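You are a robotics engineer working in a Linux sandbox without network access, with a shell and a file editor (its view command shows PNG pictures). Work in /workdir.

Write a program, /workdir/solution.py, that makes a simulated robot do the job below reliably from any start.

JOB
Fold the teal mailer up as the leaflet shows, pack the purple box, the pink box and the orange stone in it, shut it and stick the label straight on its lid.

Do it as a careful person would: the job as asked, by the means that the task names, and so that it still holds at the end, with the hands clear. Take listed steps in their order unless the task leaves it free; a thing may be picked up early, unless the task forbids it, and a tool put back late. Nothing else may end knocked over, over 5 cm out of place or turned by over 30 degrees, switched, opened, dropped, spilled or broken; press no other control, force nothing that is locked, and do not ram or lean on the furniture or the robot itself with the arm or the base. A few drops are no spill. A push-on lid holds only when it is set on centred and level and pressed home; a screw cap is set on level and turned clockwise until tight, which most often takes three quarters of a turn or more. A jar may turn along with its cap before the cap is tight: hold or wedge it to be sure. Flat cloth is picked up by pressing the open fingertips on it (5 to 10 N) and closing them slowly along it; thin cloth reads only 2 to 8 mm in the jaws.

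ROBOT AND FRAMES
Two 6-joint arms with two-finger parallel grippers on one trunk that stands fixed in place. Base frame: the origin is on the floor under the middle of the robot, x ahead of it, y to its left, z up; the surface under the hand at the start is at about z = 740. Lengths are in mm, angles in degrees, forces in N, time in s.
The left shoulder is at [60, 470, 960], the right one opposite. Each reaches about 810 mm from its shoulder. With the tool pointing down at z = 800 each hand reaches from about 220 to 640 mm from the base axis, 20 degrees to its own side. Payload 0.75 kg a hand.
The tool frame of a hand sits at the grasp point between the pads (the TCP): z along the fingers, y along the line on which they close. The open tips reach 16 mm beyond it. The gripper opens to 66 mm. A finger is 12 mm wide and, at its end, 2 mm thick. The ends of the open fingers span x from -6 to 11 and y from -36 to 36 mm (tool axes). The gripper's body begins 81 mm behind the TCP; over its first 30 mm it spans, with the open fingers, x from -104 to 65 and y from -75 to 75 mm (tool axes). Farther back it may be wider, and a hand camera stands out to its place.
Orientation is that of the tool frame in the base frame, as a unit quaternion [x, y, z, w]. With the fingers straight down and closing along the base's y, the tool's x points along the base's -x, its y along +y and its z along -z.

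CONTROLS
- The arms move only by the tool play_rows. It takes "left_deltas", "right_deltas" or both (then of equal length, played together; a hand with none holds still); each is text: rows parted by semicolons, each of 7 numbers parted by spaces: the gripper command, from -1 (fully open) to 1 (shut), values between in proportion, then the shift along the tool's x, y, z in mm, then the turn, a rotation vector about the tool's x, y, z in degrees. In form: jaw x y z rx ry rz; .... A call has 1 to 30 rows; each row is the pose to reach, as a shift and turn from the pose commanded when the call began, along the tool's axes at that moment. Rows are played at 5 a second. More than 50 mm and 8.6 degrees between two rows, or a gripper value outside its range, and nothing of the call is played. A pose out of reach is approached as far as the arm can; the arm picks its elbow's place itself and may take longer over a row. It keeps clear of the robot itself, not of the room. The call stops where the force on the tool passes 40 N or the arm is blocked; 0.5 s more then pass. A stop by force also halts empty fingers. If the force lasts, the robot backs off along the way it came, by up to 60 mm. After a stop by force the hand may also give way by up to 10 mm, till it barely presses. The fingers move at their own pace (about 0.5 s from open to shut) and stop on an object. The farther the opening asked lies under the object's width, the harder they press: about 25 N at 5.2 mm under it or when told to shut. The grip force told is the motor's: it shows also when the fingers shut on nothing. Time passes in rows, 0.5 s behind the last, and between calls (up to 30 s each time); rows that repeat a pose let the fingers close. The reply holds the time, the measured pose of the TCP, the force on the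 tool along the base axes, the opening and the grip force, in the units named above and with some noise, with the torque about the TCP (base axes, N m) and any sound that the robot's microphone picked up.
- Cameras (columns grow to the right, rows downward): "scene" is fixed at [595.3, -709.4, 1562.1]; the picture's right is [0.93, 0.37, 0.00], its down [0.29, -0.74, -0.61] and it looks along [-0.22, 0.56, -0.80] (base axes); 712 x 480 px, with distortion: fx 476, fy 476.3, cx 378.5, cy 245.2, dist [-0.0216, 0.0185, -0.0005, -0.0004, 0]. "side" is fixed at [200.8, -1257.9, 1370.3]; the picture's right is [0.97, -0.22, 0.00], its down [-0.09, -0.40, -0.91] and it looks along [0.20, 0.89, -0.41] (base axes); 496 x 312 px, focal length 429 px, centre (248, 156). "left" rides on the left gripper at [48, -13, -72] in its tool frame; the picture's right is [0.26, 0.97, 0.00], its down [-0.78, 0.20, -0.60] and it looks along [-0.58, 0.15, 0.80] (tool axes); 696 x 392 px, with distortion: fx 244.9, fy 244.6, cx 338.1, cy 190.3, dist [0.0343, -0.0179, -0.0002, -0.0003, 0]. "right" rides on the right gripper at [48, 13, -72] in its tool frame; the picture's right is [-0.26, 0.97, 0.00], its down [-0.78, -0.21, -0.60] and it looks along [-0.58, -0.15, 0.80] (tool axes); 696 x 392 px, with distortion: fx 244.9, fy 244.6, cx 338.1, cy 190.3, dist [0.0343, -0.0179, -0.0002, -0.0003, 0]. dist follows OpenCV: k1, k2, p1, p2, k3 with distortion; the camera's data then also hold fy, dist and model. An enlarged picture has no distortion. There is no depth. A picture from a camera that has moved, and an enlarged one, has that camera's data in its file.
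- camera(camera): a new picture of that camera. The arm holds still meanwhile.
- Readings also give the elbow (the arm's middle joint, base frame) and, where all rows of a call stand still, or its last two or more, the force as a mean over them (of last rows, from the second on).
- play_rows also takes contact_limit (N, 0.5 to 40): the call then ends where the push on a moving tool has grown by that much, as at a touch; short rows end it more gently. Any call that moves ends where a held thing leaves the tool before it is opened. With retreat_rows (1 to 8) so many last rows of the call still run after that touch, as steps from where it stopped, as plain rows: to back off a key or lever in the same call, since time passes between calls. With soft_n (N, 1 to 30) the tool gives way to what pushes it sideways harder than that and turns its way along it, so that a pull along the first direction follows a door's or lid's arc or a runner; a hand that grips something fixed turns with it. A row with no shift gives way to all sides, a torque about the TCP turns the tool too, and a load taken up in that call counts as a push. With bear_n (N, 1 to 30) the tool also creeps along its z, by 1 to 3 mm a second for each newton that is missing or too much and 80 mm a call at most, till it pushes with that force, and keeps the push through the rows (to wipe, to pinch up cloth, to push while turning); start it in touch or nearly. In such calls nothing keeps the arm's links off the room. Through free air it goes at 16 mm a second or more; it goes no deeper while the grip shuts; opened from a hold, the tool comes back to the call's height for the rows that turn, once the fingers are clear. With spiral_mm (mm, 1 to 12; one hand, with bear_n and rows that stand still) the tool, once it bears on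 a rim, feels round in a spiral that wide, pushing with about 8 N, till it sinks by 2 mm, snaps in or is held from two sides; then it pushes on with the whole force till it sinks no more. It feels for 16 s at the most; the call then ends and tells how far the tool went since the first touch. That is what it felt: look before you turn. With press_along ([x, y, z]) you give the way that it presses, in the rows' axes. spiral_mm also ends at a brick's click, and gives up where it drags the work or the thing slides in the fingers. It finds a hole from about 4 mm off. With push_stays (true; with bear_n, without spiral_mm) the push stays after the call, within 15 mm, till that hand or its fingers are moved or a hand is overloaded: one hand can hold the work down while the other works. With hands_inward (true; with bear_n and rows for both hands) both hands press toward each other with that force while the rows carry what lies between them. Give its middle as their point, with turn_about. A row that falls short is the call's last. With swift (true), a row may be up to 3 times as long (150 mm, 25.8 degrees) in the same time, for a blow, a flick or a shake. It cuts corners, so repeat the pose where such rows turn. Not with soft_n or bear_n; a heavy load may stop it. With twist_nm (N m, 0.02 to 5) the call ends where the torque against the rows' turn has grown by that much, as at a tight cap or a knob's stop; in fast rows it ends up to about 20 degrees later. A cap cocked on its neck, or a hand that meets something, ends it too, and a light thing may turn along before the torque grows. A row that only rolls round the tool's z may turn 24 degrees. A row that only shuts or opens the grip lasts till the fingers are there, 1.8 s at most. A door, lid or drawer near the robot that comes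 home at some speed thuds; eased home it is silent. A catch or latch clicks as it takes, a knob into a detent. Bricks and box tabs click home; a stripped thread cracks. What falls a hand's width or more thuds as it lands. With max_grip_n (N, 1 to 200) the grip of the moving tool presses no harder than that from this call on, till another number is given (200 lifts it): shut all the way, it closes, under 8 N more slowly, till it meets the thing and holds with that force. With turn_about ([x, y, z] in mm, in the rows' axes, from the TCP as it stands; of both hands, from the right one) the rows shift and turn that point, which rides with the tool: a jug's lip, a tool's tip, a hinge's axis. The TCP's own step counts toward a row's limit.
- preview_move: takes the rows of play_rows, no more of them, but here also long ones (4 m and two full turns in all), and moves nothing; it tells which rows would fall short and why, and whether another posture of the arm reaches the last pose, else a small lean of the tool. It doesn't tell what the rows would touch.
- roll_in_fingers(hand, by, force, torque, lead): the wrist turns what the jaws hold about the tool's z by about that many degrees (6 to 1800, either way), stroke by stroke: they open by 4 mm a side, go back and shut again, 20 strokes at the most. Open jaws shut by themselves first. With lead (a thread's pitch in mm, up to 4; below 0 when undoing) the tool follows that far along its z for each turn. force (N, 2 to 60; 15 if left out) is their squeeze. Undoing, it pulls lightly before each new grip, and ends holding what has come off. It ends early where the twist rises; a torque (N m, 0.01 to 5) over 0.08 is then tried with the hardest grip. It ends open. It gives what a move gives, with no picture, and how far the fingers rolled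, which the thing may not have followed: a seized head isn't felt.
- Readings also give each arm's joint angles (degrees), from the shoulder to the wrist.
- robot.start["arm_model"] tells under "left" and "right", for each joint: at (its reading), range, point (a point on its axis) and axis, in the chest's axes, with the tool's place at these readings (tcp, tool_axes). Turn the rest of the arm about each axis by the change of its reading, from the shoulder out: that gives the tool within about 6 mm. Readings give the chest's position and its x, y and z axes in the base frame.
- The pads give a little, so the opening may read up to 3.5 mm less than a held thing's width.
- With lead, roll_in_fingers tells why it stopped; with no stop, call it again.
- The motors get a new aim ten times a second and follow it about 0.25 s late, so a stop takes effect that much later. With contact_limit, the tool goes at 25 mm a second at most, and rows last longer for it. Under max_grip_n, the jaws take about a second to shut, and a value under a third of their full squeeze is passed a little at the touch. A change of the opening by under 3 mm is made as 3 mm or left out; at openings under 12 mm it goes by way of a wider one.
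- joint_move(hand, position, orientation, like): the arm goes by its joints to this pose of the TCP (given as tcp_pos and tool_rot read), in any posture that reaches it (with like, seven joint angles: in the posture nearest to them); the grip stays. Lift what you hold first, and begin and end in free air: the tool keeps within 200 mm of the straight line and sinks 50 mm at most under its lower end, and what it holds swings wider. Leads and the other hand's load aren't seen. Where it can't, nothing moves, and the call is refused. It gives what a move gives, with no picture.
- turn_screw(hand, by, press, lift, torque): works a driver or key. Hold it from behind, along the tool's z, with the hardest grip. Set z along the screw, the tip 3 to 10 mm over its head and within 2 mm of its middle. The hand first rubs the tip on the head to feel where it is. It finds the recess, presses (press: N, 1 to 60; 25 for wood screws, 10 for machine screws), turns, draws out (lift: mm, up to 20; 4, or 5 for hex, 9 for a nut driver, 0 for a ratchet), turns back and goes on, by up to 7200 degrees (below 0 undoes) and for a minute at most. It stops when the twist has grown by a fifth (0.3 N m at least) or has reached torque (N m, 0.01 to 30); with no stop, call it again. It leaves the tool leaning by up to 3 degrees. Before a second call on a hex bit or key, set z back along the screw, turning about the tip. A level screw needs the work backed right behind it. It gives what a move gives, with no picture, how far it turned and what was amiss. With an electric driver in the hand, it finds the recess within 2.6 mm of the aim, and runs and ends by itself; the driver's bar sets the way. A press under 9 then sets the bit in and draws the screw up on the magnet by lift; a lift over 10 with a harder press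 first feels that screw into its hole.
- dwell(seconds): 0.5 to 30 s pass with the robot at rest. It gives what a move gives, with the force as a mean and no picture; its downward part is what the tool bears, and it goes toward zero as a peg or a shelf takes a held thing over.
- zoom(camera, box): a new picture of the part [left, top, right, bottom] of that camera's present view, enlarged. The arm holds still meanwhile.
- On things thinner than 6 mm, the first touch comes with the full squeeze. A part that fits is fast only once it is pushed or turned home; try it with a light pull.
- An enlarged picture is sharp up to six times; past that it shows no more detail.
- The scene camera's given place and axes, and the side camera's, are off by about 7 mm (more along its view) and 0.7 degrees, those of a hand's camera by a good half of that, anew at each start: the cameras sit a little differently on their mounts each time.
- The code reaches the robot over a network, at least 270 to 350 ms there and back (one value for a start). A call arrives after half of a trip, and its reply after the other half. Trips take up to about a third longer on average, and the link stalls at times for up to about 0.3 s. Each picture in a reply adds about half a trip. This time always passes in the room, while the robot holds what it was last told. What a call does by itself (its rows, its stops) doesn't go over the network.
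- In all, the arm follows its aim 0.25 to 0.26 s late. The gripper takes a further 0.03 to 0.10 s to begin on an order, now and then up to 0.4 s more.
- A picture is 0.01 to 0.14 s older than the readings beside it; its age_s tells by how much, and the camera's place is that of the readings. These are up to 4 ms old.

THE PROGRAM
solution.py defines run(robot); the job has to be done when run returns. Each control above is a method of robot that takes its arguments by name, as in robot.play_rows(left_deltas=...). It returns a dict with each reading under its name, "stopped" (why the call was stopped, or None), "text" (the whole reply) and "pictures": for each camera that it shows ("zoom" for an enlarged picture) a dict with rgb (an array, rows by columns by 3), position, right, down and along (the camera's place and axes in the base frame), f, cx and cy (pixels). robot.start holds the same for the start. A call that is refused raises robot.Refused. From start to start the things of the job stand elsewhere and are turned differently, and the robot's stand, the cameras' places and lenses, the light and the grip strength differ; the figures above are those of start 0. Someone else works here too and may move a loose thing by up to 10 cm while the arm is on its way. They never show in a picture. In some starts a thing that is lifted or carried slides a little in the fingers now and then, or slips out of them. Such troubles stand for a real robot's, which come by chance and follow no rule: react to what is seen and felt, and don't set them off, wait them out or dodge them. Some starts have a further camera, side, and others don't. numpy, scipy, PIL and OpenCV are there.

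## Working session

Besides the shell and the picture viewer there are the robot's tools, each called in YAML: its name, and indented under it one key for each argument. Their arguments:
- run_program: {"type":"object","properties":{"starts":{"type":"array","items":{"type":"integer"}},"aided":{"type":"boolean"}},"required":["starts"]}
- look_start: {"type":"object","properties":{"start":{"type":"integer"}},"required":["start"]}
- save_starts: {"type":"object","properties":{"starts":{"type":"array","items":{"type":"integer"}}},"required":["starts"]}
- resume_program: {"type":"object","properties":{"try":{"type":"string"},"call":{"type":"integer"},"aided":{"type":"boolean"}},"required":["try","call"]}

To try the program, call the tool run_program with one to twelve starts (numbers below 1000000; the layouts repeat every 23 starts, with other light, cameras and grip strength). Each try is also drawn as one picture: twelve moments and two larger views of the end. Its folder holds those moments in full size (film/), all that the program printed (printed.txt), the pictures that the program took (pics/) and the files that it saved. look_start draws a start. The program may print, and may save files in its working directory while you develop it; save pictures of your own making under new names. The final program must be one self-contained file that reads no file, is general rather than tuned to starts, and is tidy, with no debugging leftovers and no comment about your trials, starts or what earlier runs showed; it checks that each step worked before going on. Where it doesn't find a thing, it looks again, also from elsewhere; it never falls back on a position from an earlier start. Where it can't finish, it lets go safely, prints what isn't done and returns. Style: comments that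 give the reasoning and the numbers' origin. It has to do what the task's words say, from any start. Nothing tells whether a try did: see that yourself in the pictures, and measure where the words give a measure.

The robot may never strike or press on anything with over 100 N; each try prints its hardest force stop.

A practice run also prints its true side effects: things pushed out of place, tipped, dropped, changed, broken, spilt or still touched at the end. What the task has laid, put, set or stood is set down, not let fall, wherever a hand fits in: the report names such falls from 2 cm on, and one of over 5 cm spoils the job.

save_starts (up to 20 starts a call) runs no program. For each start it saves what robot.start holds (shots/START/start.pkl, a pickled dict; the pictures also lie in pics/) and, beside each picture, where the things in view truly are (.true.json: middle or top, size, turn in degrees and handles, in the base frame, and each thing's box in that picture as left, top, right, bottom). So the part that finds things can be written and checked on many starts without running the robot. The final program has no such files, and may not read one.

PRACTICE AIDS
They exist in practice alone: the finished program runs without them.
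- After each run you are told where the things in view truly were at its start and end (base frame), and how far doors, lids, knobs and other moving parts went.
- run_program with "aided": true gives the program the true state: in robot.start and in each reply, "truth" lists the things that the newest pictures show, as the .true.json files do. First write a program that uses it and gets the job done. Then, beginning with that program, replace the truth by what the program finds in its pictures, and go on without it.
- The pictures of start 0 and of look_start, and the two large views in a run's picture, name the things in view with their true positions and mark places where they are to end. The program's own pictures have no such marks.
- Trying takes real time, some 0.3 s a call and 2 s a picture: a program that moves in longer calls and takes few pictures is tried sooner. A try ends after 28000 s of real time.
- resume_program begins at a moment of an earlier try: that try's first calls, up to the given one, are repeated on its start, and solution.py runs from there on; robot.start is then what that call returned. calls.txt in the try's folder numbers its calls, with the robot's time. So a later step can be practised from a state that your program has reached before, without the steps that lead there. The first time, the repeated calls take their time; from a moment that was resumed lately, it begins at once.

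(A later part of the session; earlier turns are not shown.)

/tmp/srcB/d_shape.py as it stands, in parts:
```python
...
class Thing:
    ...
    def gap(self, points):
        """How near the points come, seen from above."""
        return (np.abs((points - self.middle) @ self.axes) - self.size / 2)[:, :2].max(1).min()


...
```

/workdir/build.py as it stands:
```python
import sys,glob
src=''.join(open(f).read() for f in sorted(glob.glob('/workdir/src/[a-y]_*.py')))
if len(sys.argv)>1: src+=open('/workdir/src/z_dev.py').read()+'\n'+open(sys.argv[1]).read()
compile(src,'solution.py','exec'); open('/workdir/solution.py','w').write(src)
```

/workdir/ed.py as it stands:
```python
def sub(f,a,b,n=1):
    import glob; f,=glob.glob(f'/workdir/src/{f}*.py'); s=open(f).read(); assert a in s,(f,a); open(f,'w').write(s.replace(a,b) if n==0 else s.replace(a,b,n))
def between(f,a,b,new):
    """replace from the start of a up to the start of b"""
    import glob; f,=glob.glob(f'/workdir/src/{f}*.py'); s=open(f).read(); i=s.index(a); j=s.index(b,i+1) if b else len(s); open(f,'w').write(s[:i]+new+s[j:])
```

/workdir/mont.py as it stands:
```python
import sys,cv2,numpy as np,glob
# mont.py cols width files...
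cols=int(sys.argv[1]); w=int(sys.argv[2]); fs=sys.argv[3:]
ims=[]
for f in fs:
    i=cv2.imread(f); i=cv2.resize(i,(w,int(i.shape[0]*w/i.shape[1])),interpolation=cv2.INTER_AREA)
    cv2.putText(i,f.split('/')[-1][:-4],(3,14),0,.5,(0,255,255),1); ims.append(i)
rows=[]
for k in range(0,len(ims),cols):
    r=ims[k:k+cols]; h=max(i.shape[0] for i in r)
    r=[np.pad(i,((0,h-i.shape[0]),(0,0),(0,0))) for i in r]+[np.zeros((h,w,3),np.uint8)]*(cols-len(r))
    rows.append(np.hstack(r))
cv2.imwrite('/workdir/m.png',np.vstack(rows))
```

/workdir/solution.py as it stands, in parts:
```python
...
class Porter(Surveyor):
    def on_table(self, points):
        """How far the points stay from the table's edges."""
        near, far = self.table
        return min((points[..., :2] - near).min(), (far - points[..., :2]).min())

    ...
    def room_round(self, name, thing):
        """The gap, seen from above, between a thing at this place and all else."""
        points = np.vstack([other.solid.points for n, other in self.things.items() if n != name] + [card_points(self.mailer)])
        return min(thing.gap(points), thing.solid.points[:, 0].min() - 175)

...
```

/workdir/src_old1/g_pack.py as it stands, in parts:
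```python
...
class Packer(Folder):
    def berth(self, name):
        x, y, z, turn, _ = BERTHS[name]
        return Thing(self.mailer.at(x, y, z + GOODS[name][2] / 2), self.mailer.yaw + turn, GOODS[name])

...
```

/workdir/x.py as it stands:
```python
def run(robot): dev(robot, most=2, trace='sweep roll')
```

```bash
cd /workdir && cat src/f_goods.py src/e_survey.py src/k_job.py; sed -n 121,175p src/z_dev.py
```

```text
# ---------------------------------------------------------------- moving the goods

WORKPLACE = Mailer(385, 30, -90)         # where both arms reach all parts of the blank best
GRIPS = {"orange stone": 20, "pink box": 10, "purple box": 10}       # N; the boxes are light cartons


def side_of(thing):
    return SIDES[int(thing.middle[1] < 0)]


def carry_ways(thing, berth, mailer):
    """Ways to take a thing across its width and lay it in its berth, tipped a little away from the lid if need be."""
    length, width, height = thing.size
    for slant, lean, roll, along in itertools.product((0, -10, 10, -20, 20, -30, 30), (0, -8, 8), (0, 180), (0, -0.2, 0.2)):
        grip = leaning(vec(0, 1, 0), lean, slant, roll)
        spot = vec(along * length, 0, 5.5 + low_corner(grip, width / 2) - height / 2)
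        for spare, end, tip in itertools.product((26, 14), (0, 180), (0, 14)):
            take = (thing.middle + thing.axes @ spot, thing.axes @ grip, jaw_for(width + spare))
            Q = turned(mailer.axes[:, 0] * tip) @ berth.axes @ about_z(end)
            lay = (berth.middle + UP * (np.abs(Q[2]) @ thing.size - height) / 2 + Q @ spot, Q @ grip, jaw_for(width + 6))
            cost = abs(slant) / 8 + 2.5 * abs(lean) + 25 * abs(along) + (26 - spare) / 3 + tip / 3
            yield cost, [raised(take, 70), take, backed(lay, 78), lay]


class Porter(Surveyor):
    def on_table(self, points):
        """How far the points stay from the table's edges."""
        near, far = self.table
        return min((points[..., :2] - near).min(), (far - points[..., :2]).min())

    def recognise(self, view, name):
        """Note where this picture shows one of the goods, near its last place. Returns how far it was off, or None."""
        old = self.things[name]
        thing, score = find_goods([view], name, region(old.middle, 130), old.middle[2] - old.size[2] / 2)
        if score > FOUND:
            self.things[name] = thing
            return np.linalg.norm(thing.middle - old.middle) + abs(wrap(thing.yaw - old.yaw, 180))

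    def spot(self, name):
        """Look at one of the goods from near by, and all over the table if it has gone from there."""
        middle, side = self.things[name].middle, side_of(self.things[name])
        self.park(other_side(side))
        if self.recognise(self.peer(side, middle, 260, 15), name) is None:
            thing, score = find_goods(self.overlook(420), name)
            if score < FOUND:
                raise Trouble(f"the {name} is nowhere to be seen")
            self.things[name] = thing

    def plan_shift(self, name, berth, start=None):
        return self.either(carry_ways(start or self.things[name], berth, self.mailer), [name], wanted=10)

    def shift(self, name, berth):
        """Pick one of the goods up and set it down in the berth."""
        # It may be moved while the hand is on its way, so the last look is from right above it.
        for _ in range(5):
            _, side, stations = self.plan_shift(name, berth)
            if stations is None:
                self.shove(name)
                continue
            self.approach(side, stations)
            off = self.recognise(self.look(side), name)
            if off is None:
                self.spot(name)
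            elif off < 12:
                break
        else:
            raise Trouble(f"the hands get no hold of the {name}")
        arm, thing = self.arms[side], self.things[name]
        ways = [(cost + np.linalg.norm(turn_of(way[1][1].T @ stations[1][1])) / 4, way) for cost, way in carry_ways(thing, berth, self.mailer)]
        above, take, over, lay = self.best(side, ways, self.around(side, [name], others=[]), 10)[1] or stations
        self.travel(side, above)
        self.go(side, [raised(take, 24)], settle=True)
        self.go(side, [take], step=8)
        self.go(side, [take[:2] + (SHUT,)] * 6, max_grip_n=GRIPS[name])
        if not 10 < arm.opening < thing.size[1] + 8:
            raise Trouble(f"the {name} is not in the jaws")
        self.load = block((thing.middle - take[0]) @ take[1], take[1].T @ thing.axes, thing.size)
        del self.things[name]
        try:
            self.go(side, [raised(take[:2] + (SHUT,), 70)], step=15)
            self.travel(side, over[:2] + (SHUT,))
            self.go(side, [backed(lay, 25, SHUT)], step=15, settle=True)
            if arm.opening < 10:
                raise Trouble(f"the {name} has slipped out of the jaws")
        except Trouble:
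            self.things[name] = Thing((*arm.tip()[0][:2], TABLE + thing.size[2] / 2), thing.yaw, thing.size)
            raise
        self.load, self.things[name] = None, berth
        self.go(side, [lay[:2], arm.pushing(lay[:2], -2 * UP)], step=6, free=False)
        self.go(side, [lay] * 3 + [over], step=15, max_grip_n=200)

    def room_round(self, name, thing):
        """The gap, seen from above, between a thing at this place and all else."""
        points = np.vstack([other.solid.points for n, other in self.things.items() if n != name] + [card_points(self.mailer)])
        return min(thing.gap(points), thing.solid.points[:, 0].min() - 175)

    def shove_ways(self, name):
        """Ways to push a thing out of a tight spot with two fingertips, towards the middle of the table."""
        thing, middle = self.things[name], WORKPLACE.at(0, 0, 0)
        for k, s, distance in itertools.product((0, 1), (1, -1), range(40, 200, 30)):
            way = s * thing.axes[:, k]
            rooms = [self.room_round(name, Thing(thing.middle + way * d, thing.yaw, thing.size)) for d in range(10, distance + 1, 10)]
            gain = np.linalg.norm(thing.middle - middle) - np.linalg.norm(thing.middle + way * distance - middle)
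            if gain > -15 and min(rooms) > min(0, self.room_round(name, thing) - 4) and self.on_table(thing.middle + way * distance) > 30:
                for slant, lean, roll in itertools.product((0, -15, 15, -30, 30), (0, -8, 8), (0, 90, 180, 270)):
                    R = leaning(cross(UP, way), lean, slant, roll)
                    start = thing.middle - way * (thing.size[k] / 2 + 14) + UP * (5 + low_corner(R, 10) - thing.size[2] / 2)
                    shifts = (70 * UP, 0, way * (distance + 9), way * distance, way * distance + 70 * UP)
                    yield (abs(slant) / 8 + abs(lean) / 2 + distance / 10 - gain / 5 - 2 * min(rooms[-1], 60),
                           [(start + shift, R, SHUT if roll % 180 else jaw_for(16)) for shift in shifts])

    def shove(self, name):
        _, side, stations = self.either(self.shove_ways(name), [name], wanted=10)
        if stations is None:
            raise Trouble(f"the hands have no room at the {name}")
        self.approach(side, stations)
        self.go(side, stations[1:], step=12, free=False)
        thing = self.things[name]
        self.things[name] = Thing(thing.middle + stations[3][0] - stations[1][0], thing.yaw, thing.size)
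        self.spot(name)

    def put_aside(self, name, points, onward=None):
        """Move one of the goods clear of these points and of all later work, to where it can be taken on to its onward berth."""
        self.spot(name)
        for _ in range(3):
            _, side, stations = self.plan_shift(name, self.things[name])
            if stations:
                break
            self.shove(name)
        thing, (near, far), workplace, berths = self.things[name], self.table, card_points(WORKPLACE), []
        for x, y, yaw in itertools.product(np.arange(near[0] + 35, 680, 25), np.arange(near[1] + 30, far[1] - 29, 25), (0, 90)):
            berth = Thing((x, y, thing.middle[2]), yaw, thing.size)
            within_reach = any(np.linalg.norm(berth.middle - self.arms[s].points[1]) < 660 for s in {side, side_of(thing)})
            if within_reach and berth.gap(points) > 30 and self.on_table(berth.solid.points) > 10 and self.room_round(name, berth) > 20:
                merit = min(berth.gap(workplace), 100) + 2 * min(self.room_round(name, berth), 50) + min(self.on_table(berth.solid.points), 30)
                berths.append((np.linalg.norm(berth.middle - thing.middle) / 10 - merit, berth))
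        # A hold that is tight where the thing lies is so for every berth.
        enough = self.plan_shift(name, thing)[0] + 15
        for _, berth in sorted(berths, key=lambda b: b[0])[:100]:
            if self.plan_shift(name, berth)[0] < enough and self.plan_shift(name, onward or berth, berth)[0] < (40 if onward else 10):
                return self.shift(name, berth)
        raise Trouble(f"there is no room to put the {name} aside")

    def fetch(self):
        """Bring goods out of tight spots, as the upright lid will make them harder still to get at."""
        for name in GOODS:
            if self.plan_shift(name, self.things[name])[0] > 12:
                self.put_aside(name, card_points(self.mailer))

    def clear(self, points):
        """Put aside the goods that lie on the table within 20 mm of these points."""
        points = points[points[:, 2] < TABLE + 45]
        for name in GOODS:
            if len(points) and name in self.things and self.things[name].gap(points) < 20:
                self.put_aside(name, points)


# ---------------------------------------------------------------- getting to know the scene

def finger_mask(arm, view):
    """Where a hand's fingers may show in its picture, with 12 pixels to spare for the camera's seat."""
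    mask, finger = np.zeros(view.card.shape, np.uint8), FINGER.points + (0, arm.opening / 2, 0)
    for s in (1, -1):
        pixels = view.project(finger * (1, s, 1) + TIP, arm.lens, arm.lens_axes)
        cv2.fillConvexPoly(mask, cv2.convexHull(np.clip(pixels, -3000, 3000).astype(np.int32)), 1)
    return cv2.dilate(mask, np.ones((25, 25), np.uint8)) > 0


class Surveyor(Hands):
    def __init__(self, robot):
        super().__init__(robot)
        self.white = {}          # how grey looks to each hand camera
        self.table = None        # its near right and far left corner

    def look(self, camera):
        view = View(self.call("camera", camera=camera)["pictures"][camera], self.white.get(camera, 1.0))
        if camera in SIDES:
            arm = self.arms[camera]
            view.readings = camera, arm.q.copy(), arm.way.copy()
            view.p, view.R = arm.camera_pose(arm.q)
            view.fingers = finger_mask(arm, view)
        return view

    def peer_ways(self, side, target, distance, slant):
        """Ways to look at a spot from so many degrees off the vertical. It shows in the part of the picture that the open fingers leave free."""
        arm = self.arms[side]
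        out = unit((target - arm.points[0]) * (1, 1, 0))
        for lean, roll, more in itertools.product((-10, 0, 15, 30, 45), range(-180, 180, 20), (0, 60, 120)):
            R = tool_axes(out * sind(lean) - UP * cosd(lean), cross(UP, out)) @ about_z(roll)
            sight = R @ arm.lens_axes @ vec(0, -sind(15), cosd(15))
            cost = abs(np.degrees(np.arccos(-sight[2])) - slant) / 2 + slant * abs(roll) / 400 + more / 6
            yield cost, [(target - (distance + more) * sight + R @ (TIP - arm.lens), R, OPEN)]

    def peer(self, side, target, distance, slant=0):
        self.travel(side, *self.choose(side, self.peer_ways(side, target, distance, slant), self.around(side), "look"))
        return self.look(side)

    def overlook(self, distance):
        """Pictures of the whole table from above."""
        views = []
        for side in SIDES:
            self.park(other_side(side))
            views += [self.peer(side, vec(x, y * self.arms[side].sign, TABLE), distance) for x, y in ((350, 420), (520, 370), (520, 130), (330, 130))]
        self.park(side)
        return views

    def take_stock(self, views):
        """Note where the things stand. Returns the names of those that these views do not show."""
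        for side in SIDES:
            own = [view for view in views if view.readings[0] == side]
            for view in own:
                view.p, view.R = self.arms[side].camera_pose(view.readings[1], way=view.readings[2])
            self.white[side] = grey_of(own, self.mailer)
            for view in own:
                view.balance(self.white[side])
        self.table = find_table(views, self.mailer)
        found = {name: find_goods(views, name, self.table) for name in GOODS}
        found["label"] = max((find_label(view, self.table) for view in views), key=lambda f: f[1])
        found["leaflet"] = find_leaflet(views)
        self.things.update({name: thing for name, (thing, score) in found.items() if score > FOUND})
        if "label" in self.things:
            self.things["feeder"] = feeder_of(self.things["label"])
        return [name for name in (*GOODS, "label") if name not in self.things]

    def calibrate_arm(self, side, sightings, seats):
        """Look at the flat blank from postures like those of the work, and fit the arm's errors to what is seen."""
        arm, views, misfit = self.arms[side], [], []
        middle = self.mailer.at(0, 20, 0)
        out = unit((middle - arm.points[0]) * (1, 1, 0))
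        across = cross(UP, out) * arm.sign
        # How far short of the blank's middle and how high the fingertips are, their lean out and across, and their roll.
        for short, height, lean, slant, roll in ((90, 230, 5, 0, 0), (60, 150, 15, -20, 40), (60, 110, 35, -25, 0), (20, 110, 35, 25, 10),
                                                 (50, 120, 10, 30, -50), (40, 100, 25, 0, -100), (100, 90, 0, 0, 50)):
            R = tool_axes(out * np.tan(np.radians(lean)) + across * np.tan(np.radians(slant)) - UP, cross(UP, out)) @ about_z(arm.sign * roll)
            ways = [(abs(more), [(middle - out * (short + more) + UP * height, R, OPEN)]) for more in range(-60, 200, 20)]
            stations = self.best(side, ways, self.around(side), 40)[1]
            if stations:
                self.travel(side, stations[0])
                views.append(self.look(side))
                self.sight(arm, views[-1], sightings)
                if len(views) >= 3:
                    seats[side] = camera_seat(arm, views)
                self.mailer, misfit = calibrate(self.arms, self.mailer, sightings, seats)
        self.park(side)
        # The error model explains sightings of a blank that lay still to about one sigma.
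        if sum(s.side == side for s in sightings) < max(5, len(views) - 1) or max(misfit) > 3:
            raise Trouble(f"the {side} hand's pictures of the blank do not agree")

    def sight(self, arm, view, sightings):
        """Work out from the flat blank's outline where this picture was taken."""
        wide = sum(s.side == arm.side for s in sightings) < 3
        tries = [self.mailer] + ([find_blank([view])[0]] if wide else [])
        fits = [(fit_mailer(m, [view], {}, (12, 4), (40, 28, 20, 14, 8, 5, 3, 3) if wide else (20, 14, 8, 5, 3, 3)), m) for m in tries]
        (_, poses, fit), placed = max(fits, key=lambda f: f[0][2]["good"])
        if fit["good"] >= 60 and fit["share"] > 0.6:
            sightings.append(Sighting(arm, placed, poses[0], fit["information"]))

    def survey(self):
        """Find everything roughly, so as to keep clear of it; calibrate the arms on the blank; then find it exactly."""
        for side in SIDES:
            self.anchor(side)
        views = self.overlook(480)
        self.mailer = find_blank(views)[0]
        self.take_stock(views)
        sightings, seats = [], {}
        for side in SIDES:
            self.calibrate_arm(side, sightings, seats)
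        self.things = {}
        missing = self.take_stock(views)
        for distance in (400, 540):
            missing = missing and self.take_stock(self.overlook(distance))
        if missing:
            raise Trouble(f"the {missing[0]} is nowhere to be seen")

    def locate(self, *creases, sides=SIDES):
        """Find the mailer again with these hands' cameras. Any angle is allowed for the named creases."""
        for distance, slant in ((340, 45), (380, 25), (460, 0)):
            views = [self.peer(side, self.mailer.at(0, 30, 30), distance, slant) for side in sides]
            for mailer in (self.mailer, None):
                mailer = mailer or search_mailer(self.mailer, views)
                for name in creases:
                    mailer = scan_crease(mailer, views, name)
                loose = {"x": 15, "y": 15, "yaw": 6, **{name: 4 for name, angle in mailer.angles.items() if abs(angle) > 5 or name in creases}}
                # Calibrated, the cameras are good to 0.7 mm and 0.15 degrees.
                mailer, _, fit = fit_mailer(mailer, views, loose, (0.7, 0.15))
                if fit["share"] > 0.6 and fit["good"] > 50:
                    self.mailer = mailer
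                    return
        raise Trouble("the mailer is not to be seen in the shape that it should have")


# ---------------------------------------------------------------- the job

class Job(Labeller):
    def plan_finish(self, mailer):
        """The cost of all the work on the lid and the label."""
        total = 0
        for side in ("right", "left"):
            total += self.plan_wing(mailer, side)[0] if total < np.inf else 0
            mailer = mailer.folded({"wing " + TAG_OF[side]: 92})
        for plan, shape in ((lambda m: self.plan_lid(m, flap_ways), {}), (lambda m: self.plan_lid(m, shut_ways), {"flap": 52}),
                            (self.plan_label, {"lid": 88, "flap": 90})):
            total += plan(mailer.folded(shape))[0] if total < np.inf else 0
        return total,

    def place_tray(self):
        """Best is a place that suits the rest of the job too, so that the packed box need not be moved again."""
        def plan(mailer):
            cost = self.plan_packing(mailer)
            return cost + (min(self.plan_finish(mailer)[0], 220) if cost < np.inf else 0),

        self.staged(plan, "pack the box", 200)

    def steps(self):
        """What is done, how, and which creases have to be measured anew if it goes wrong."""
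        steps = [("finding the things", self.survey, None),
                 ("folding up a first ear", self.make_handle, ["back ear L", "back ear R"])]
        steps += [(f"folding the {name}", partial(self.crease, name), [name])
                  for name in ("back ear L", "back ear R", "front", "front ear L", "front ear R", "outer L", "outer R")]
        steps += [("fetching the goods", self.fetch, []),
                  ("raising the walls and rolling the sides", self.build_tray, ["back", *branch("outer L"), *branch("outer R")]),
                  ("placing the tray", self.place_tray, [])]
        steps += [(f"packing the {name}", partial(self.pack, name), []) for name in BERTHS]
        steps += [("placing the packed tray", partial(self.staged, self.plan_finish, "finish the box", 190), [])]
        steps += [(f"folding the lid's {side} wing", partial(self.fold_wing, side), ["wing " + TAG_OF[side]]) for side in ("right", "left")]
        return steps + [("folding the flap", self.fold_flap, ["flap"]), ("shutting the lid", self.shut, ["lid", "flap"]),
                        ("laying the label on the lid", self.lay_label, []), ("pressing the label on", self.smooth, [])]

    def withdraw(self):
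        """Set down what is carried, let go, and take both hands up and aside."""
        for side, arm in self.arms.items():
            tip, R = arm.tip()
            try:
                if self.load and arm.jaw == SHUT and arm.opening > 10:
                    self.go(side, [(vec(*tip[:2], TABLE + 6), R)], step=10, free=False, contact_limit=12)
            except Trouble:
                pass         # it has touched down
        self.load = None
        for side, arm in self.arms.items():
            here = arm.tip() + (jaw_for(arm.opening + 20 * (arm.opening > 1)),)
            try:
                if here[0][2] < TABLE + 230:
                    self.go(side, [here] * 3 + [backed(here, 50), raised(backed(here, 50), 30)], step=12, free=False, max_grip_n=200)
            except Trouble:
                pass         # it is as far back as it reaches
        for side in SIDES:
            try:
                self.park(side)
            except Trouble:
                pass         # it stays where it was stopped

    def attempt(self, words, step, creases):
        """Do a step, trying up to four times. Returns whether it has worked."""
        for count in range(4):
            try:
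                if count and creases is not None:
                    self.locate(*creases)
                step()
                return True
            except (Trouble, self.robot.Refused) as trouble:
                print(f"While {words}: {trouble}.")
                self.withdraw()
        return False


def run(robot):
    job = Job(robot)
    steps = job.steps()
    for k, step in enumerate(steps):
        if not job.attempt(*step):
            print("Not done:", "; ".join(words for words, _, _ in steps[k:]) + ".")
            return
    job.withdraw()
    print("The mailer is folded, packed, shut and labelled.")
@hook(Porter,'shift')
def _(old,J,name,berth): log('   ',J.n,'shift',name,J.things[name].middle[:2].round(),'->',berth.middle[:2].round()); old(J,name,berth)
@hook(Porter,'shove')
def _(old,J,name): log('   ',J.n,'shove',name); old(J,name)
@hook(Mover,'carry')
def _(old,J,goal): log('   ',J.n,'carry',pose(J.mailer),'->',pose(goal)); old(J,goal)
@hook(Mover,'take_hold')
def _(old,J,side,*a):
    try: old(J,side,*a)
    finally:
        if 'take_hold' in TRACE or sys._getframe(2).f_code.co_name=='carry': log('   ',J.n,'hold',side,J.mailer.local(J.arms[side].tip()[0]).round(),J.arms[side].opening)
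@hook(Mover,'staged')
def _(old,J,plan,purpose,*a):
    costs=[]
    def p(m):
        r=plan(m)
        if m is J.mailer: costs.append(f'{r[0]:.0f}'+(r[1][0] if len(r)>1 and isinstance(r[1],str) else ''))
        return r
    try: return old(J,p,purpose,*a)
    finally: log('   ',J.n,'plan',purpose,*costs)
@hook(None,'find_stuck_label')
def _(old,views,m):
    th,sc=old(views,m); log('    stuck',m.local(th.middle),round(wrap(th.yaw-m.yaw),1),round(sc,2)); dump(JOB,'stuck',views=views,mailer=m); return th,sc
@hook(Labeller,'spot_label')
def _(old,J):
    before=J.things['label']; old(J); t=getattr(J,'truth',{}).get('label'); th=J.things['label']
    log('   ',J.n,'label',(th.middle-before.middle).round(),t and ((th.middle-t['centre']).round(1),round(wrap(th.yaw-t['yaw']),1)))
@hook(Job,'withdraw')
def _(old,J):
    e=sys.exc_info()[1]
    if e:
        log('  TROUBLE',J.n,e,[f.name for f in traceback.extract_tb(e.__traceback__) if f.name not in ('_','<lambda>','attempt')]); snap(J,'trouble'); J.troubles=getattr(J,'troubles',0)+1
        if J.troubles>=MOST: raise Enough
    old(J)
class Enough(Exception): pass
MOST=99
def dev(robot,start=None,until=99,most=99,watch='',trace=''):
    """start: 'NNN_startN/K' resumes at step K"""
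    global JOB,MOST; MOST=most; WATCH.update(watch.split()); TRACE.update(trace.split())
    first=int(start.split('/')[1]) if start else 0
    J=JOB=restore(robot,start.replace('/','/ck_')+'.pkl') if start else Job(robot); J.n=getattr(J,'n',0); J.troubles=0
    if start and 'DRY' not in globals():
        for s,a in J.arms.items(): a.take(robot.start)
    try:
        for k,step in list(enumerate(J.steps()))[first:until]:
            save(J,k); log(f'STEP {k} @{J.n} {step[0]} t={J.reply.get("t",0):.0f} cpu={time.process_time():.0f}')
            if not J.attempt(*step): log('GAVE UP'); return J
        save(J,k+1); log(f'END {k+1} @{J.n}'); J.withdraw()
    except Enough: pass
    except Exception as e: log('CRASH Error',repr(e),[f'{f.name}:{f.lineno}' for f in traceback.extract_tb(e.__traceback__)][-7:],traceback.extract_tb(e.__traceback__)[-1].line)
    return J
```

```bash
cd /workdir && cat > /tmp/e.py <<'E'
from ed import *
sub('f_','''                merit = min(berth.gap(workplace), 100) + 2 * min(self.room_round(name, berth), 50) + min(self.on_table(berth.solid.points), 30)
''','''                merit = (min(berth.gap(workplace), 100) + min(berth.gap(points), 70) + 2 * min(self.room_round(name, berth), 50)
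                         + min(self.on_table(berth.solid.points), 30))
''')
E
PYTHONPATH=. python3 /tmp/e.py; echo "def run(robot): dev(robot, most=2, watch='raise_back roll', until=11)" > x.py; python3 build.py x.py; cat L R
```

```text
#!/bin/bash
# last run: log + montage of snaps
d=$(ls -d /workdir/runs/* | tail -1); echo $d; cat $d/log.txt | cut -c1-${W:-330}; tail -5 $d/printed.txt
ls $d/s/*.png >/dev/null 2>&1 && python3 /workdir/mont.py ${1:-4} ${2:-400} $d/s/*.png
#!/bin/bash
# compact view of all runs with the last number: R [grep -v pattern]
n=$(ls /workdir/runs | tail -1 | cut -d_ -f1)
for d in /workdir/runs/${n}_*; do echo "== $d"; grep -Ev "${1:-^NOTHING}" $d/log.txt | cut -c1-${W:-200}; done
ls /workdir/runs/${n}_*/s/*.png >/dev/null 2>&1 && python3 /workdir/mont.py ${C:-4} ${P:-450} /workdir/runs/${n}_*/s/*.png
```

run_program:
  starts: [0,1,2,22]
  aided: true

```text
start 0: the program ran to its end; ended at 822 s after 307 calls; force stops 0; side effects: none; picture: runs/100_start0/film.png
truly, at the start (base frame, mm): teal mailer middle [381.0, 49.0, 741.0], turned -98.0 degrees; purple box middle [580.0, 199.0, 748.0], turned 20.0 degrees; teal mailer inside top [385.0, 48.0, 743.0], turned -98.0 degrees; pink box middle [355.0, -234.0, 748.0], turned 34.0 degrees; orange stone middle [581.0, -182.0, 749.0], turned 150.0 degrees; label middle [453.0, -355.0, 815.0], turned -90.0 degrees; teal mailer front wall middle [301.0, 59.0, 741.0], turned to -0.0 degrees (shut 90.0, open 0.0); teal mailer left front ear middle [316.0, 171.0, 741.0], turned to -0.0 degrees (shut 90.0, open 0.0); teal mailer left outer wall middle [397.0, 170.0, 741.0], turned to -0.0 degrees (shut 90.0, open 0.0); teal mailer back wall middle [462.0, 38.0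, 741.0], turned to -0.0 degrees (shut 90.0, open 0.0); teal mailer right front ear middle [287.0, -53.0, 741.0], turned to -0.0 degrees (shut 90.0, open 0.0); teal mailer right outer wall middle [365.0, -73.0, 741.0], turned to -0.0 degrees (shut 90.0, open 0.0); teal mailer left wall top middle [401.0, 202.0, 741.0], turned to 0.0 degrees (shut 90.0, open 0.0); teal mailer left back ear middle [475.0, 150.0, 741.0], turned to 0.0 degrees (shut 90.0, open 0.0); teal mailer right inner wall middle [357.0, -136.0, 741.0], turned to 0.0 degrees (shut 90.0, open 0.0); teal mailer right wall top middle [361.0, -105.0, 741.0], turned to 0.0 degrees (shut 90.0, open 0.0)
truly, at the end (base frame, mm): teal mailer middle [408.0, 137.0, 741.0], turned -83.0 degrees; purple box middle [639.0, 287.0, 748.0], turned 0.0 degrees; teal mailer inside top [412.0, 138.0, 743.0], turned -83.0 degrees; pink box middle [369.0, -488.0, 748.0], turned 1.0 degrees; orange stone middle [581.0, -182.0, 749.0], turned 150.0 degrees; label middle [453.0, -355.0, 815.0], turned -90.0 degrees; teal mailer right inner wall middle [428.0, -26.0, 801.0], turned to 11.2 degrees (shut 90.0, open 0.0); teal mailer tuck flap middle [584.0, 159.0, 878.0], turned to 0.1 degrees (shut 90.0, open 0.0); teal mailer right front ear middle [379.0, 41.0, 776.0], turned to 85.3 degrees (shut 90.0, open 0.0); teal mailer lid middle [533.0, 153.0, 822.0], turned to 0.2 degrees (shut 90.0, open 0.0); teal mailer right wall top middle [426.0, -5.0, 778.0], turned to 1.9 degrees (shut 90.0, open 0.0); teal mailer right lid wing middle [546.0, 50.0, 822.0], turned to 0.9 degrees (shut 90.0, open 0.0); teal mailer front wall middle [346.0, 130.0, 768.0], turned to 68.7 degrees (shut 90.0, open 0.0); teal mailer left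 front ear middle [356.0, 223.0, 776.0], turned to 86.9 degrees (shut 90.0, open 0.0); teal mailer right back ear middle [474.0, 52.0, 777.0], turned to 83.0 degrees (shut 90.0, open 0.0); teal mailer left lid wing middle [521.0, 255.0, 823.0], turned to 1.3 degrees (shut 90.0, open 0.0)
truly, parts that move: teal mailer front wall turns from 90 (shut) to 0 (open) degrees: -0 at the start, -0 to 134 on the way, 68.7 at the end; teal mailer left front ear turns from 90 (shut) to 0 (open) degrees: -0 at the start, -0.1 to 166.4 on the way, 86.9 at the end; teal mailer left outer wall turns from 90 (shut) to 0 (open) degrees: -0 at the start, -0 to 77.5 on the way, 32.3 at the end; teal mailer back wall turns from 90 (shut) to 0 (open) degrees: -0 at the start, -0.4 to 92.5 on the way, 47.5 at the end; teal mailer right front ear turns from 90 (shut) to 0 (open) degrees: -0 at the start, -0.1 to 163.6 on the way, 85.3 at the end; teal mailer right outer wall turns from 90 (shut) to 0 (open) degrees: -0 at the start, -0.5 to 76.5 on the way, 36 at the end; teal mailer left wall top turns from 90 (shut) to 0 (open) degrees: 0 at the start, 0 to 7.5 on the way, 1.1 at the end; teal mailer left back ear turns from 90 (shut) to 0 (open) degrees: 0 at the start, 0 to 162.1 on the way, 84 at the end
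While raising the walls and rolling the sides: the right arm stopped short: stopped in row 30 (right hand): the arm was blocked; the commanded pose is now the measured one.
While raising the walls and rolling the sides: the mailer is not to be seen in the shape that it should have.

start 1: the program ran to its end; ended at 790 s after 295 calls; force stops 0; side effects: parcel left back ear is still touched; picture: runs/100_start1/film.png
truly, at the start (base frame, mm): teal mailer middle [351.0, 30.0, 741.0], turned -58.0 degrees; purple box middle [395.0, 362.0, 748.0], turned -48.0 degrees; teal mailer inside top [354.0, 32.0, 743.0], turned -58.0 degrees; pink box middle [281.0, -380.0, 748.0], turned -35.0 degrees; orange stone middle [314.0, -218.0, 749.0], turned 92.0 degrees; label middle [472.0, -249.0, 815.0], turned -108.0 degrees; teal mailer left outer wall middle [287.0, 135.0, 741.0], turned to -0.0 degrees (shut 90.0, open 0.0); teal mailer left back ear middle [360.0, 168.0, 741.0], turned to 0.0 degrees (shut 90.0, open 0.0); teal mailer back wall middle [421.0, 73.0, 741.0], turned to -0.0 degrees (shut 90.0, open 0.0); teal mailer left wall top middle [270.0, 162.0, 741.0], turned to 0.0 degrees (shut 90.0, open 0.0); teal mailer left front ear middle [224.0, 84.0, 741.0], turned to -0.0 degrees (shut 90.0, open 0.0); teal mailer left inner wall middle [253.0, 189.0, 741.0], turned to 0.0 degrees (shut 90.0, open 0.0); teal mailer front wall middle [282.0, -12.0, 741.0], turned to -0.0 degrees (shut 90.0, open 0.0); teal mailer left lid wing middle [435.0, 203.0, 741.0], turned to 0.0 degrees (shut 90.0, open 0.0); teal mailer lid middle [489.0, 115.0, 741.0], turned to -0.0 degrees (shut 90.0, open 0.0); label feeder middle [507.0,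 -260.0, 777.0], turned -108.0 degrees
truly, at the end (base frame, mm): teal mailer middle [387.0, 122.0, 742.0], turned -85.0 degrees; purple box middle [568.0, 361.0, 748.0], turned 0.0 degrees; teal mailer inside top [391.0, 122.0, 743.0], turned -85.0 degrees; pink box middle [281.0, -380.0, 748.0], turned -35.0 degrees; orange stone middle [410.0, -417.0, 749.0], turned 180.0 degrees; label middle [472.0, -249.0, 815.0], turned -108.0 degrees; teal mailer left back ear middle [419.0, 216.0, 775.0], turned to 86.4 degrees (shut 90.0, open 0.0); teal mailer left outer wall middle [377.0, 238.0, 758.0], turned to 35.1 degrees (shut 90.0, open 0.0); teal mailer left wall top middle [374.0, 265.0, 777.0], turned to 1.3 degrees (shut 90.0, open 0.0); teal mailer left front ear middle [339.0, 208.0, 775.0], turned to 88.5 degrees (shut 90.0, open 0.0); teal mailer left lid wing middle [466.0, 232.0, 845.0], turned to 1.3 degrees (shut 90.0, open 0.0); teal mailer left inner wall middle [372.0, 290.0, 796.0], turned to 1.3 degrees (shut 90.0, open 0.0); teal mailer back wall middle [449.0, 127.0, 769.0], turned to 70.5 degrees (shut 90.0, open 0.0); teal mailer lid middle [475.0, 130.0, 844.0], turned to 0.4 degrees (shut 90.0, open 0.0); teal mailer front wall middle [325.0, 116.0, 769.0], turned to 70.3 degrees (shut 90.0, open 0.0); teal mailer right inner wall middle [402.0, -46.0, 798.0], turned to 1.3 degrees (shut 90.0, open 0.0)
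truly, parts that move: teal mailer left outer wall turns from 90 (shut) to 0 (open) degrees: -0 at the start, -2.7 to 76.5 on the way, 35.1 at the end; teal mailer left back ear turns from 90 (shut) to 0 (open) degrees: 0 at the start, 0 to 165.7 on the way, 86.4 at the end; teal mailer back wall turns from 90 (shut) to 0 (open) degrees: -0 at the start, -0.2 to 70.5 on the way, 70.5 at the end; teal mailer left wall top turns from 90 (shut) to 0 (open) degrees: 0 at the start, 0 to 7.8 on the way, 1.3 at the end; teal mailer left front ear turns from 90 (shut) to 0 (open) degrees: -0 at the start, -2.7 to 169.1 on the way, 88.5 at the end; teal mailer left inner wall turns from 90 (shut) to 0 (open) degrees: 0 at the start, 0 to 6.9 on the way, 1.3 at the end; teal mailer front wall turns from 90 (shut) to 0 (open) degrees: -0 at the start, -0 to 136.5 on the way, 70.3 at the end; teal mailer left lid wing turns from 90 (shut) to 0 (open) degrees: 0 at the start, 0 to 1.6 on the way, 1.3 at the end
While folding the front: the front has not stayed up.
While raising the walls and rolling the sides: the back wall does not come upright.

start 2: the program ran to its end; ended at 835 s after 299 calls; force stops 2, the hardest at 45 N; side effects: parcel left back ear is still touched; parcel right inner is still touched; picture: runs/100_start2/film.png
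truly, at the start (base frame, mm): teal mailer middle [399.0, 59.0, 741.0], turned -20.0 degrees; purple box middle [297.0, 378.0, 748.0], turned 162.0 degrees; teal mailer inside top [400.0, 63.0, 743.0], turned -20.0 degrees; pink box middle [260.0, -95.0, 748.0], turned 17.0 degrees; orange stone middle [294.0, -320.0, 749.0], turned 62.0 degrees; label middle [442.0, -296.0, 815.0], turned -88.0 degrees; teal mailer left outer wall middle [284.0, 102.0, 741.0], turned to -0.0 degrees (shut 90.0, open 0.0); teal mailer left back ear middle [320.0, 174.0, 741.0], turned to 0.0 degrees (shut 90.0, open 0.0); teal mailer left wall top middle [253.0, 113.0, 741.0], turned to 0.0 degrees (shut 90.0, open 0.0); teal mailer back wall middle [427.0, 136.0, 741.0], turned to -0.0 degrees (shut 90.0, open 0.0); teal mailer left front ear middle [265.0, 23.0, 741.0], turned to -0.0 degrees (shut 90.0, open 0.0); teal mailer left inner wall middle [224.0, 124.0, 741.0], turned to 0.0 degrees (shut 90.0, open 0.0); teal mailer front wall middle [371.0, -17.0, 741.0], turned to -0.0 degrees (shut 90.0, open 0.0); teal mailer left lid wing middle [358.0, 247.0, 741.0], turned to 0.0 degrees (shut 90.0, open 0.0); teal mailer lid middle [454.0, 211.0, 741.0], turned to -0.0 degrees (shut 90.0, open 0.0); teal mailer right front ear middle [477.0, -55.0, 741.0], turned to -0.0 degrees (shut 90.0, open 0.0)
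truly, at the end (base frame, mm): teal mailer middle [439.0, 159.0, 742.0], turned -79.0 degrees; purple box middle [300.0, 412.0, 748.0], turned 179.0 degrees; teal mailer inside top [443.0, 159.0, 743.0], turned -79.0 degrees; pink box middle [260.0, -95.0, 748.0], turned 17.0 degrees; orange stone middle [294.0, -320.0, 749.0], turned 62.0 degrees; label middle [442.0, -296.0, 815.0], turned -88.0 degrees; teal mailer left back ear middle [450.0, 253.0, 768.0], turned to 87.3 degrees (shut 90.0, open 0.0); teal mailer left outer wall middle [417.0, 274.0, 758.0], turned to 33.9 degrees (shut 90.0, open 0.0); teal mailer left wall top middle [412.0, 300.0, 776.0], turned to 1.2 degrees (shut 90.0, open 0.0); teal mailer left front ear middle [377.0, 239.0, 777.0], turned to 87.6 degrees (shut 90.0, open 0.0); teal mailer right inner wall middle [463.0, 28.0, 825.0], turned to 13.6 degrees (shut 90.0, open 0.0); teal mailer left lid wing middle [467.0, 269.0, 851.0], turned to 1.3 degrees (shut 90.0, open 0.0); teal mailer left inner wall middle [408.0, 326.0, 795.0], turned to 1.3 degrees (shut 90.0, open 0.0); teal mailer right wall top middle [462.0, 35.0, 794.0], turned to 8.0 degrees (shut 90.0, open 0.0); teal mailer right front ear middle [410.0, 62.0, 777.0], turned to 91.0 degrees (shut 90.0, open 0.0); teal mailer back wall middle [489.0, 168.0, 771.0], turned to 92.3 degrees (shut 90.0, open 0.0)
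truly, parts that move: teal mailer left outer wall turns from 90 (shut) to 0 (open) degrees: -0 at the start, -1.5 to 77.6 on the way, 33.9 at the end; teal mailer left back ear turns from 90 (shut) to 0 (open) degrees: 0 at the start, 0 to 167.8 on the way, 87.3 at the end; teal mailer left wall top turns from 90 (shut) to 0 (open) degrees: 0 at the start, 0 to 7.3 on the way, 1.2 at the end; teal mailer back wall turns from 90 (shut) to 0 (open) degrees: -0 at the start, -0.7 to 92.6 on the way, 92.3 at the end; teal mailer left front ear turns from 90 (shut) to 0 (open) degrees: -0 at the start, -0 to 167.4 on the way, 87.6 at the end; teal mailer left inner wall turns from 90 (shut) to 0 (open) degrees: 0 at the start, 0 to 6.5 on the way, 1.3 at the end; teal mailer front wall turns from 90 (shut) to 0 (open) degrees: -0 at the start, -0 to 117.9 on the way, 60 at the end; teal mailer left lid wing turns from 90 (shut) to 0 (open) degrees: 0 at the start, 0 to 1.7 on the way, 1.3 at the end
While folding up a first ear: the left arm stopped short: stopped in row 2 (left hand): the force on the tool passed its limit at 45 N (the readings are from after the stop); the commanded pose is now the measured one.
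While raising the walls and rolling the sides: the right arm stopped short: stopped in row 30 (right hand): the force on the tool passed its limit at 40 N (the readings are from after the stop); the commanded pose is now the measured one.

start 22: the program ran to its end; ended at 772 s after 277 calls; force stops 0; side effects: none; picture: runs/100_start22/film.png
truly, at the start (base frame, mm): teal mailer middle [352.0, -22.0, 741.0], turned -92.0 degrees; purple box middle [481.0, 242.0, 748.0], turned -166.0 degrees; teal mailer inside top [356.0, -22.0, 743.0], turned -92.0 degrees; pink box middle [259.0, -388.0, 748.0], turned -93.0 degrees; orange stone middle [404.0, -512.0, 749.0], turned -100.0 degrees; label middle [342.0, -363.0, 815.0], turned -90.0 degrees; label feeder middle [379.0, -364.0, 777.0], turned -90.0 degrees; teal mailer right inner wall middle [347.0, -209.0, 741.0], turned to 0.0 degrees (shut 90.0, open 0.0); teal mailer front wall middle [271.0, -20.0, 741.0], turned to -0.0 degrees (shut 90.0, open 0.0); teal mailer right wall top middle [348.0, -177.0, 741.0], turned to 0.0 degrees (shut 90.0, open 0.0); teal mailer left front ear middle [275.0, 93.0, 741.0], turned to -0.0 degrees (shut 90.0, open 0.0); teal mailer left outer wall middle [355.0, 100.0, 741.0], turned to -0.0 degrees (shut 90.0, open 0.0); teal mailer right outer wall middle [349.0, -145.0, 741.0], turned to -0.0 degrees (shut 90.0, open 0.0); teal mailer left wall top middle [356.0, 133.0, 741.0], turned to 0.0 degrees (shut 90.0, open 0.0); teal mailer right front ear middle [269.0, -133.0, 741.0], turned to -0.0 degrees (shut 90.0, open 0.0); teal mailer back wall middle [434.0, -24.0, 741.0], turned to -0.0 degrees (shut 90.0, open 0.0)
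truly, at the end (base frame, mm): teal mailer middle [389.0, 89.0, 772.0], turned -79.0 degrees; purple box middle [481.0, 243.0, 748.0], turned -166.0 degrees; teal mailer inside top [393.0, 90.0, 771.0], turned -79.0 degrees; pink box middle [268.0, -509.0, 748.0], turned 89.0 degrees; orange stone middle [404.0, -512.0, 749.0], turned -100.0 degrees; label middle [342.0, -363.0, 815.0], turned -90.0 degrees; teal mailer front wall middle [355.0, 83.0, 830.0], turned to 69.7 degrees (shut 90.0, open 0.0); teal mailer right front ear middle [394.0, -3.0, 823.0], turned to 87.0 degrees (shut 90.0, open 0.0); teal mailer left front ear middle [360.0, 175.0, 823.0], turned to 89.6 degrees (shut 90.0, open 0.0); teal mailer right inner wall middle [453.0, -70.0, 817.0], turned to 2.2 degrees (shut 90.0, open 0.0); teal mailer right wall top middle [437.0, -48.0, 801.0], turned to 1.4 degrees (shut 90.0, open 0.0); teal mailer right outer wall middle [421.0, -24.0, 786.0], turned to 35.1 degrees (shut 90.0, open 0.0); teal mailer left wall top middle [379.0, 237.0, 797.0], turned to 1.1 degrees (shut 90.0, open 0.0); teal mailer left inner wall middle [384.0, 265.0, 810.0], turned to 1.2 degrees (shut 90.0, open 0.0); teal mailer left outer wall middle [375.0, 207.0, 784.0], turned to 29.6 degrees (shut 90.0, open 0.0); teal mailer right back ear middle [471.0, 11.0, 769.0], turned to 85.7 degrees (shut 90.0, open 0.0)
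truly, parts that move: teal mailer right inner wall turns from 90 (shut) to 0 (open) degrees: 0 at the start, 0 to 9.1 on the way, 2.2 at the end; teal mailer front wall turns from 90 (shut) to 0 (open) degrees: -0 at the start, -0 to 137 on the way, 69.7 at the end; teal mailer right wall top turns from 90 (shut) to 0 (open) degrees: 0 at the start, 0 to 8.7 on the way, 1.4 at the end; teal mailer left front ear turns from 90 (shut) to 0 (open) degrees: -0 at the start, -3.4 to 171.6 on the way, 89.6 at the end; teal mailer left outer wall turns from 90 (shut) to 0 (open) degrees: -0 at the start, -2 to 75.4 on the way, 29.6 at the end; teal mailer right outer wall turns from 90 (shut) to 0 (open) degrees: -0 at the start, -2.2 to 74.5 on the way, 35.1 at the end; teal mailer left wall top turns from 90 (shut) to 0 (open) degrees: 0 at the start, 0 to 8 on the way, 1.1 at the end; teal mailer right front ear turns from 90 (shut) to 0 (open) degrees: -0 at the start, -3.4 to 167 on the way, 87 at the end
While raising the walls and rolling the sides: the right arm stopped short: stopped in row 27 (right hand): the arm was blocked; the commanded pose is now the measured one.
While raising the walls and rolling the sides: the mailer is not to be seen in the shape that it should have.
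```

```bash
cd /workdir && for s in 0 1 2 22; do echo == $s; sed -n '/^STEP 10/,$p' runs/100_start$s/log.txt | cut -c1-170; done; grep -h -A3 '^STEP 4' runs/100_*/log.txt | cut -c1-150; python3 mont.py 5 380 runs/100_start0/s/*.png
```

```text
== 0
STEP 10 @246 raising the walls and rolling the sides t=0 cpu=55
    246 carry (386,119,-101) -> (380,60,-90)
    252 hold left [ 28. -65.  39.] 2.4
    258 loc (381,62,-90) d3 e(1.2,-6.5,-1.0) 660:0.90 
    258 plan raise the walls infl 56l
    264 raise_back5 r A [ 60.  -59.1  40.2] B [ 60.  -56.7  40.5] lag [-0.1  0.1 -0.2] F [ 5. -2.  1.] o 2.4 25.1
         tray[-8.  1.]1.0 fr81 beL84 oL36 feR85 oR36
    272 raise_back12 l A [-94.   59.7  44.1] B [-91.9  59.6  44.2] lag [-5.6  8.2  5.1] F [1. 6. 2.] o 2.1 24.5
         tray[-7. -1.]2.0 fr79 ba50 feL87 beL86 oL36 feR85 oR36
    274 raise_back13 l A [-95.3  23.6  27.3] B [-92.9  23.6  27.3] lag [-0.2  8.5  8.9] F [ 1.  2. 11.] o 2.4 11.5
         tray[-8. -3.]3.0 fr80 ba89 feL87 beL87 oL36 feR85 oR33
    276 raise_back14 l A [-95.2  23.4  28.3] B [-93.4  23.4  28.3] lag [-0.2 -0.2  1. ] F [ 0.  1. -3.] o 1.8 25.1
         tray[-8. -3.]3.0 fr80 ba89 feL87 beL87 oL36 feR85 oR32
    281 loc (379,65,-87) d4 e(1.9,-4.8,-1.3) 248:0.80 ba91/92 oR32/32
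    283 roll8 r A [224.3 -47.4  34.6] B [214.5 -31.3  41.4] lag [1.1 0.2 0.1] F [-0.  1.  3.] o 20.1 0.1
         tray[-5. -2.]1.3 ba92 feL87 beL87 oL34 oR32
  ! 285 stopped in row 30 (right hand): the arm was blocked; the commanded pose is now the measured one None 
    287 roll9 r A [135.1 -30.4  72.9] B [114.8  28.6  94.5] lag [ 0.5  0.  -0.1] F [ 1. -0.  0.] o 66.0 0.0
  TROUBLE 287 the right arm stopped short: stopped in row 30 (right hand): the arm was blocked; the commanded pose is now the measured one ['build_tray', 'roll', 'go', 'p
    306 loc (379,65,-87) d0 e(-29.1,-71.8,-4.3) 71:0.10 42:0.05 123:0.17 77:0.12 123:0.20 47:0.08 ba91/48 iR0/11
  TROUBLE 306 the mailer is not to be seen in the shape that it should have ['locate']
== 1
STEP 10 @271 raising the walls and rolling the sides t=0 cpu=54
    271 plan raise the walls 52l
    278 raise_back5 r A [ 28.3 -57.7  40.9] B [ 28.3 -55.4  41.3] lag [0.3 1.5 0.6] F [ 5. -2.  2.] o 2.3 24.7
         tray[3. 0.]0.2 fr80 feL88 beL86 oL36 feR84 oR36
    285 raise_back12 l A [-94.2  61.1  44.1] B [-92.2  61.1  44.2] lag [-5.5  8.2  4.9] F [ 1.  7. -1.] o 2.0 24.7
         tray[ 3. -1.]1.2 fr82 ba49 feL88 beL87 oL36 feR84 oR36
    287 raise_back13 l A [-100.6   35.7   34.4] B [-98.1  35.7  34.4] lag [-6.  18.9 14.2] F [-4.  4. 16.] o 2.5 12.3
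         tray[-1. -7.]4.2 fr81 ba68 feL88 beL87 oL35 feR84 oR36
    289 raise_back14 l A [-100.3   35.1   33.8] B [-98.3  35.1  33.8] lag [ 0.1 -0.6 -0.6] F [-0. -1. -2.] o 2.0 25.3
         tray[-1. -6.]4.2 fr81 ba69 feL88 beL86 oL35 feR84 oR36
    294 loc (389,127,-85) d7 e(1.5,4.7,0.3) 249:0.71 ba71/70
  TROUBLE 294 the back wall does not come upright ['build_tray', 'raise_back']
== 2
STEP 10 @257 raising the walls and rolling the sides t=0 cpu=57
    257 carry (418,153,-100) -> (405,120,-90)
    263 hold left [ 28. -70.  35.] 2.3
    269 loc (407,118,-90) d3 e(3.9,3.9,0.6) 664:0.86 
    269 plan raise the walls infl 60l
    276 raise_back5 r A [ 27.2 -58.9  41.6] B [ 27.1 -56.6  41.9] lag [-0.9  0.3  1.2] F [ 5. -3.  2.] o 2.3 33.4
         tray[ 3. -2.]0.4 fr80 feL88 beL88 feR91 oR34
    283 raise_back12 l A [-93.4  59.9  45.5] B [-91.5  59.8  45.6] lag [-4.6  6.8  6.6] F [2. 5. 1.] o 1.9 33.1
         tray[ 4. -3.]0.4 fr79 ba54 feL88 beL88 oL36 feR91 oR34
    285 raise_back13 l A [-95.7  25.7  27.3] B [-93.4  25.7  27.3] lag [-0.9  8.8  7.8] F [-0.  2. 11.] o 2.3 11.2
         tray[ 3. -5.]1.4 fr80 ba92 feL88 beL88 oL35 feR91 beR87
    287 raise_back14 l A [-94.9  25.8  27.7] B [-93.   25.8  27.7] lag [0.6 0.1 0.4] F [ 1.  1. -3.] o 1.9 33.2
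         tray[ 3. -5.]1.4 fr80 ba92 feL88 beL88 oL35 feR91 beR87
    292 loc (406,120,-89) d2 e(4.2,5.2,0.5) 303:0.86 ba92/93
    294 roll8 r A [220.2 -54.7  40.7] B [210.1 -38.3  47.6] lag [ 0.1 -0.4  0.2] F [-1.  1.  3.] o 20.5 0.1
         tray[ 5. -4.]-0.5 ba93 feL88 beL88 oL34 oR34
  ! 296 stopped in row 30 (right hand): the force on the tool passed its limit at 40 N (the readings are from after the stop); the commanded pose is now the measured one 
    298 roll9 r A [132.3 -35.4  71.1] B [111.4  23.5  92.7] lag [ 0.8  0.6 -0.6] F [ 1.  0. -1.] o 66.1 0.0
  TROUBLE 298 the right arm stopped short: stopped in row 30 (right hand): the force on the tool passed its limit at 40 N (the readings are from after the stop); the comm
== 22
STEP 10 @229 raising the walls and rolling the sides t=640 cpu=50
    229 plan raise the walls 53l
    235 raise_back5 r A [ 60.3 -57.8  40.4] B [ 60.3 -55.8  40.7] lag [0.3 1.2 0. ] F [ 3. -3.  1.] o 2.0 28.6
         tray[-0.  3.]-0.2 fr82 beL85 oL35 feR87 oR35
    242 raise_back12 l A [-93.1  58.9  42.1] B [-91.3  58.9  42.2] lag [-4.8 11.3  3.5] F [-0.  3.  4.] o 1.8 29.8
         tray[0. 1.]0.8 fr81 ba54 feL90 beL87 oL35 feR87 oR35
    244 raise_back13 l A [-95.7  23.9  28.2] B [-93.3  23.9  28.2] lag [ 1.8 12.  11.9] F [ 2.  5. 13.] o 2.4 10.0
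         tray[-0. -1.]2.8 fr82 feL90 beL87 oL33 feR87 beR87 oR34
    246 raise_back14 l A [-94.9  25.4  31. ] B [-93.1  25.4  31. ] lag [0.5 1.5 2.8] F [ 5.  1. -4.] o 1.8 28.6
         tray[-0. -1.]1.8 fr84 feL90 beL88 oL32 feR87 beR86 oR34
    251 loc (390,29,-74) d5 e(-2.8,2.6,0.5) 334:0.85 ba92/93
    253 roll8 r A [220.5 -43.7  39.6] B [210.6 -27.5  46.5] lag [ 0.1  0.1 -0.2] F [-1.  1.  2.] o 20.2 0.0
         tray[2. 2.]-0.5 ba93 feL90 beL88 oL32 oR34
  ! 255 stopped in row 27 (right hand): the arm was blocked; the commanded pose is now the measured one None 
    257 roll9 r A [162.1 -43.8  83.8] B [139.3  14.3 105.2] lag [-0.1 -0.1  0.3] F [-1.  0.  1.] o 66.0 0.0
  TROUBLE 257 the right arm stopped short: stopped in row 27 (right hand): the arm was blocked; the commanded pose is now the measured one ['build_tray', 'roll', 'go', 'p
    276 loc (390,29,-74) d0 e(1.2,-60.4,4.5) 51:0.07 74:0.12 67:0.11 199:0.28 120:0.18 130:0.22 ba92/46 oL35/30
  TROUBLE 276 the mailer is not to be seen in the shape that it should have ['locate']
STEP 4 @113 folding the front t=0 cpu=25
    113 carry (384,45,-98) -> (380,30,-78)
    116 rec pink box 5 (array([-0.9, -8.2,  0. ]), np.float64(0.5))
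    116 shift pink box [ 354. -242.] -> [ 367. -495.]
--
STEP 4 @103 folding the front t=0 cpu=20
    103 plan fold the front 30r
    106 rec orange stone 8 (array([6.7, 3.1, 0. ]), np.float64(0.0))
    106 shift orange stone [ 321. -215.] -> [ 419. -411.]
--
STEP 4 @137 folding the front t=0 cpu=30
    137 carry (381,121,-89) -> (405,150,-90)
    143 hold left [-91.  80.  34.] 1.9
    149 loc (405,150,-90) d0 e(3.8,4.8,0.3) 598:0.94 
--
STEP 4 @104 folding the front t=0 cpu=20
    104 carry (355,-22,-93) -> (380,30,-78)
    110 hold left [-92.  82.  34.] 1.8
    116 loc (379,27,-78) d3 e(-1.3,0.9,0.3) 551:0.93 
```

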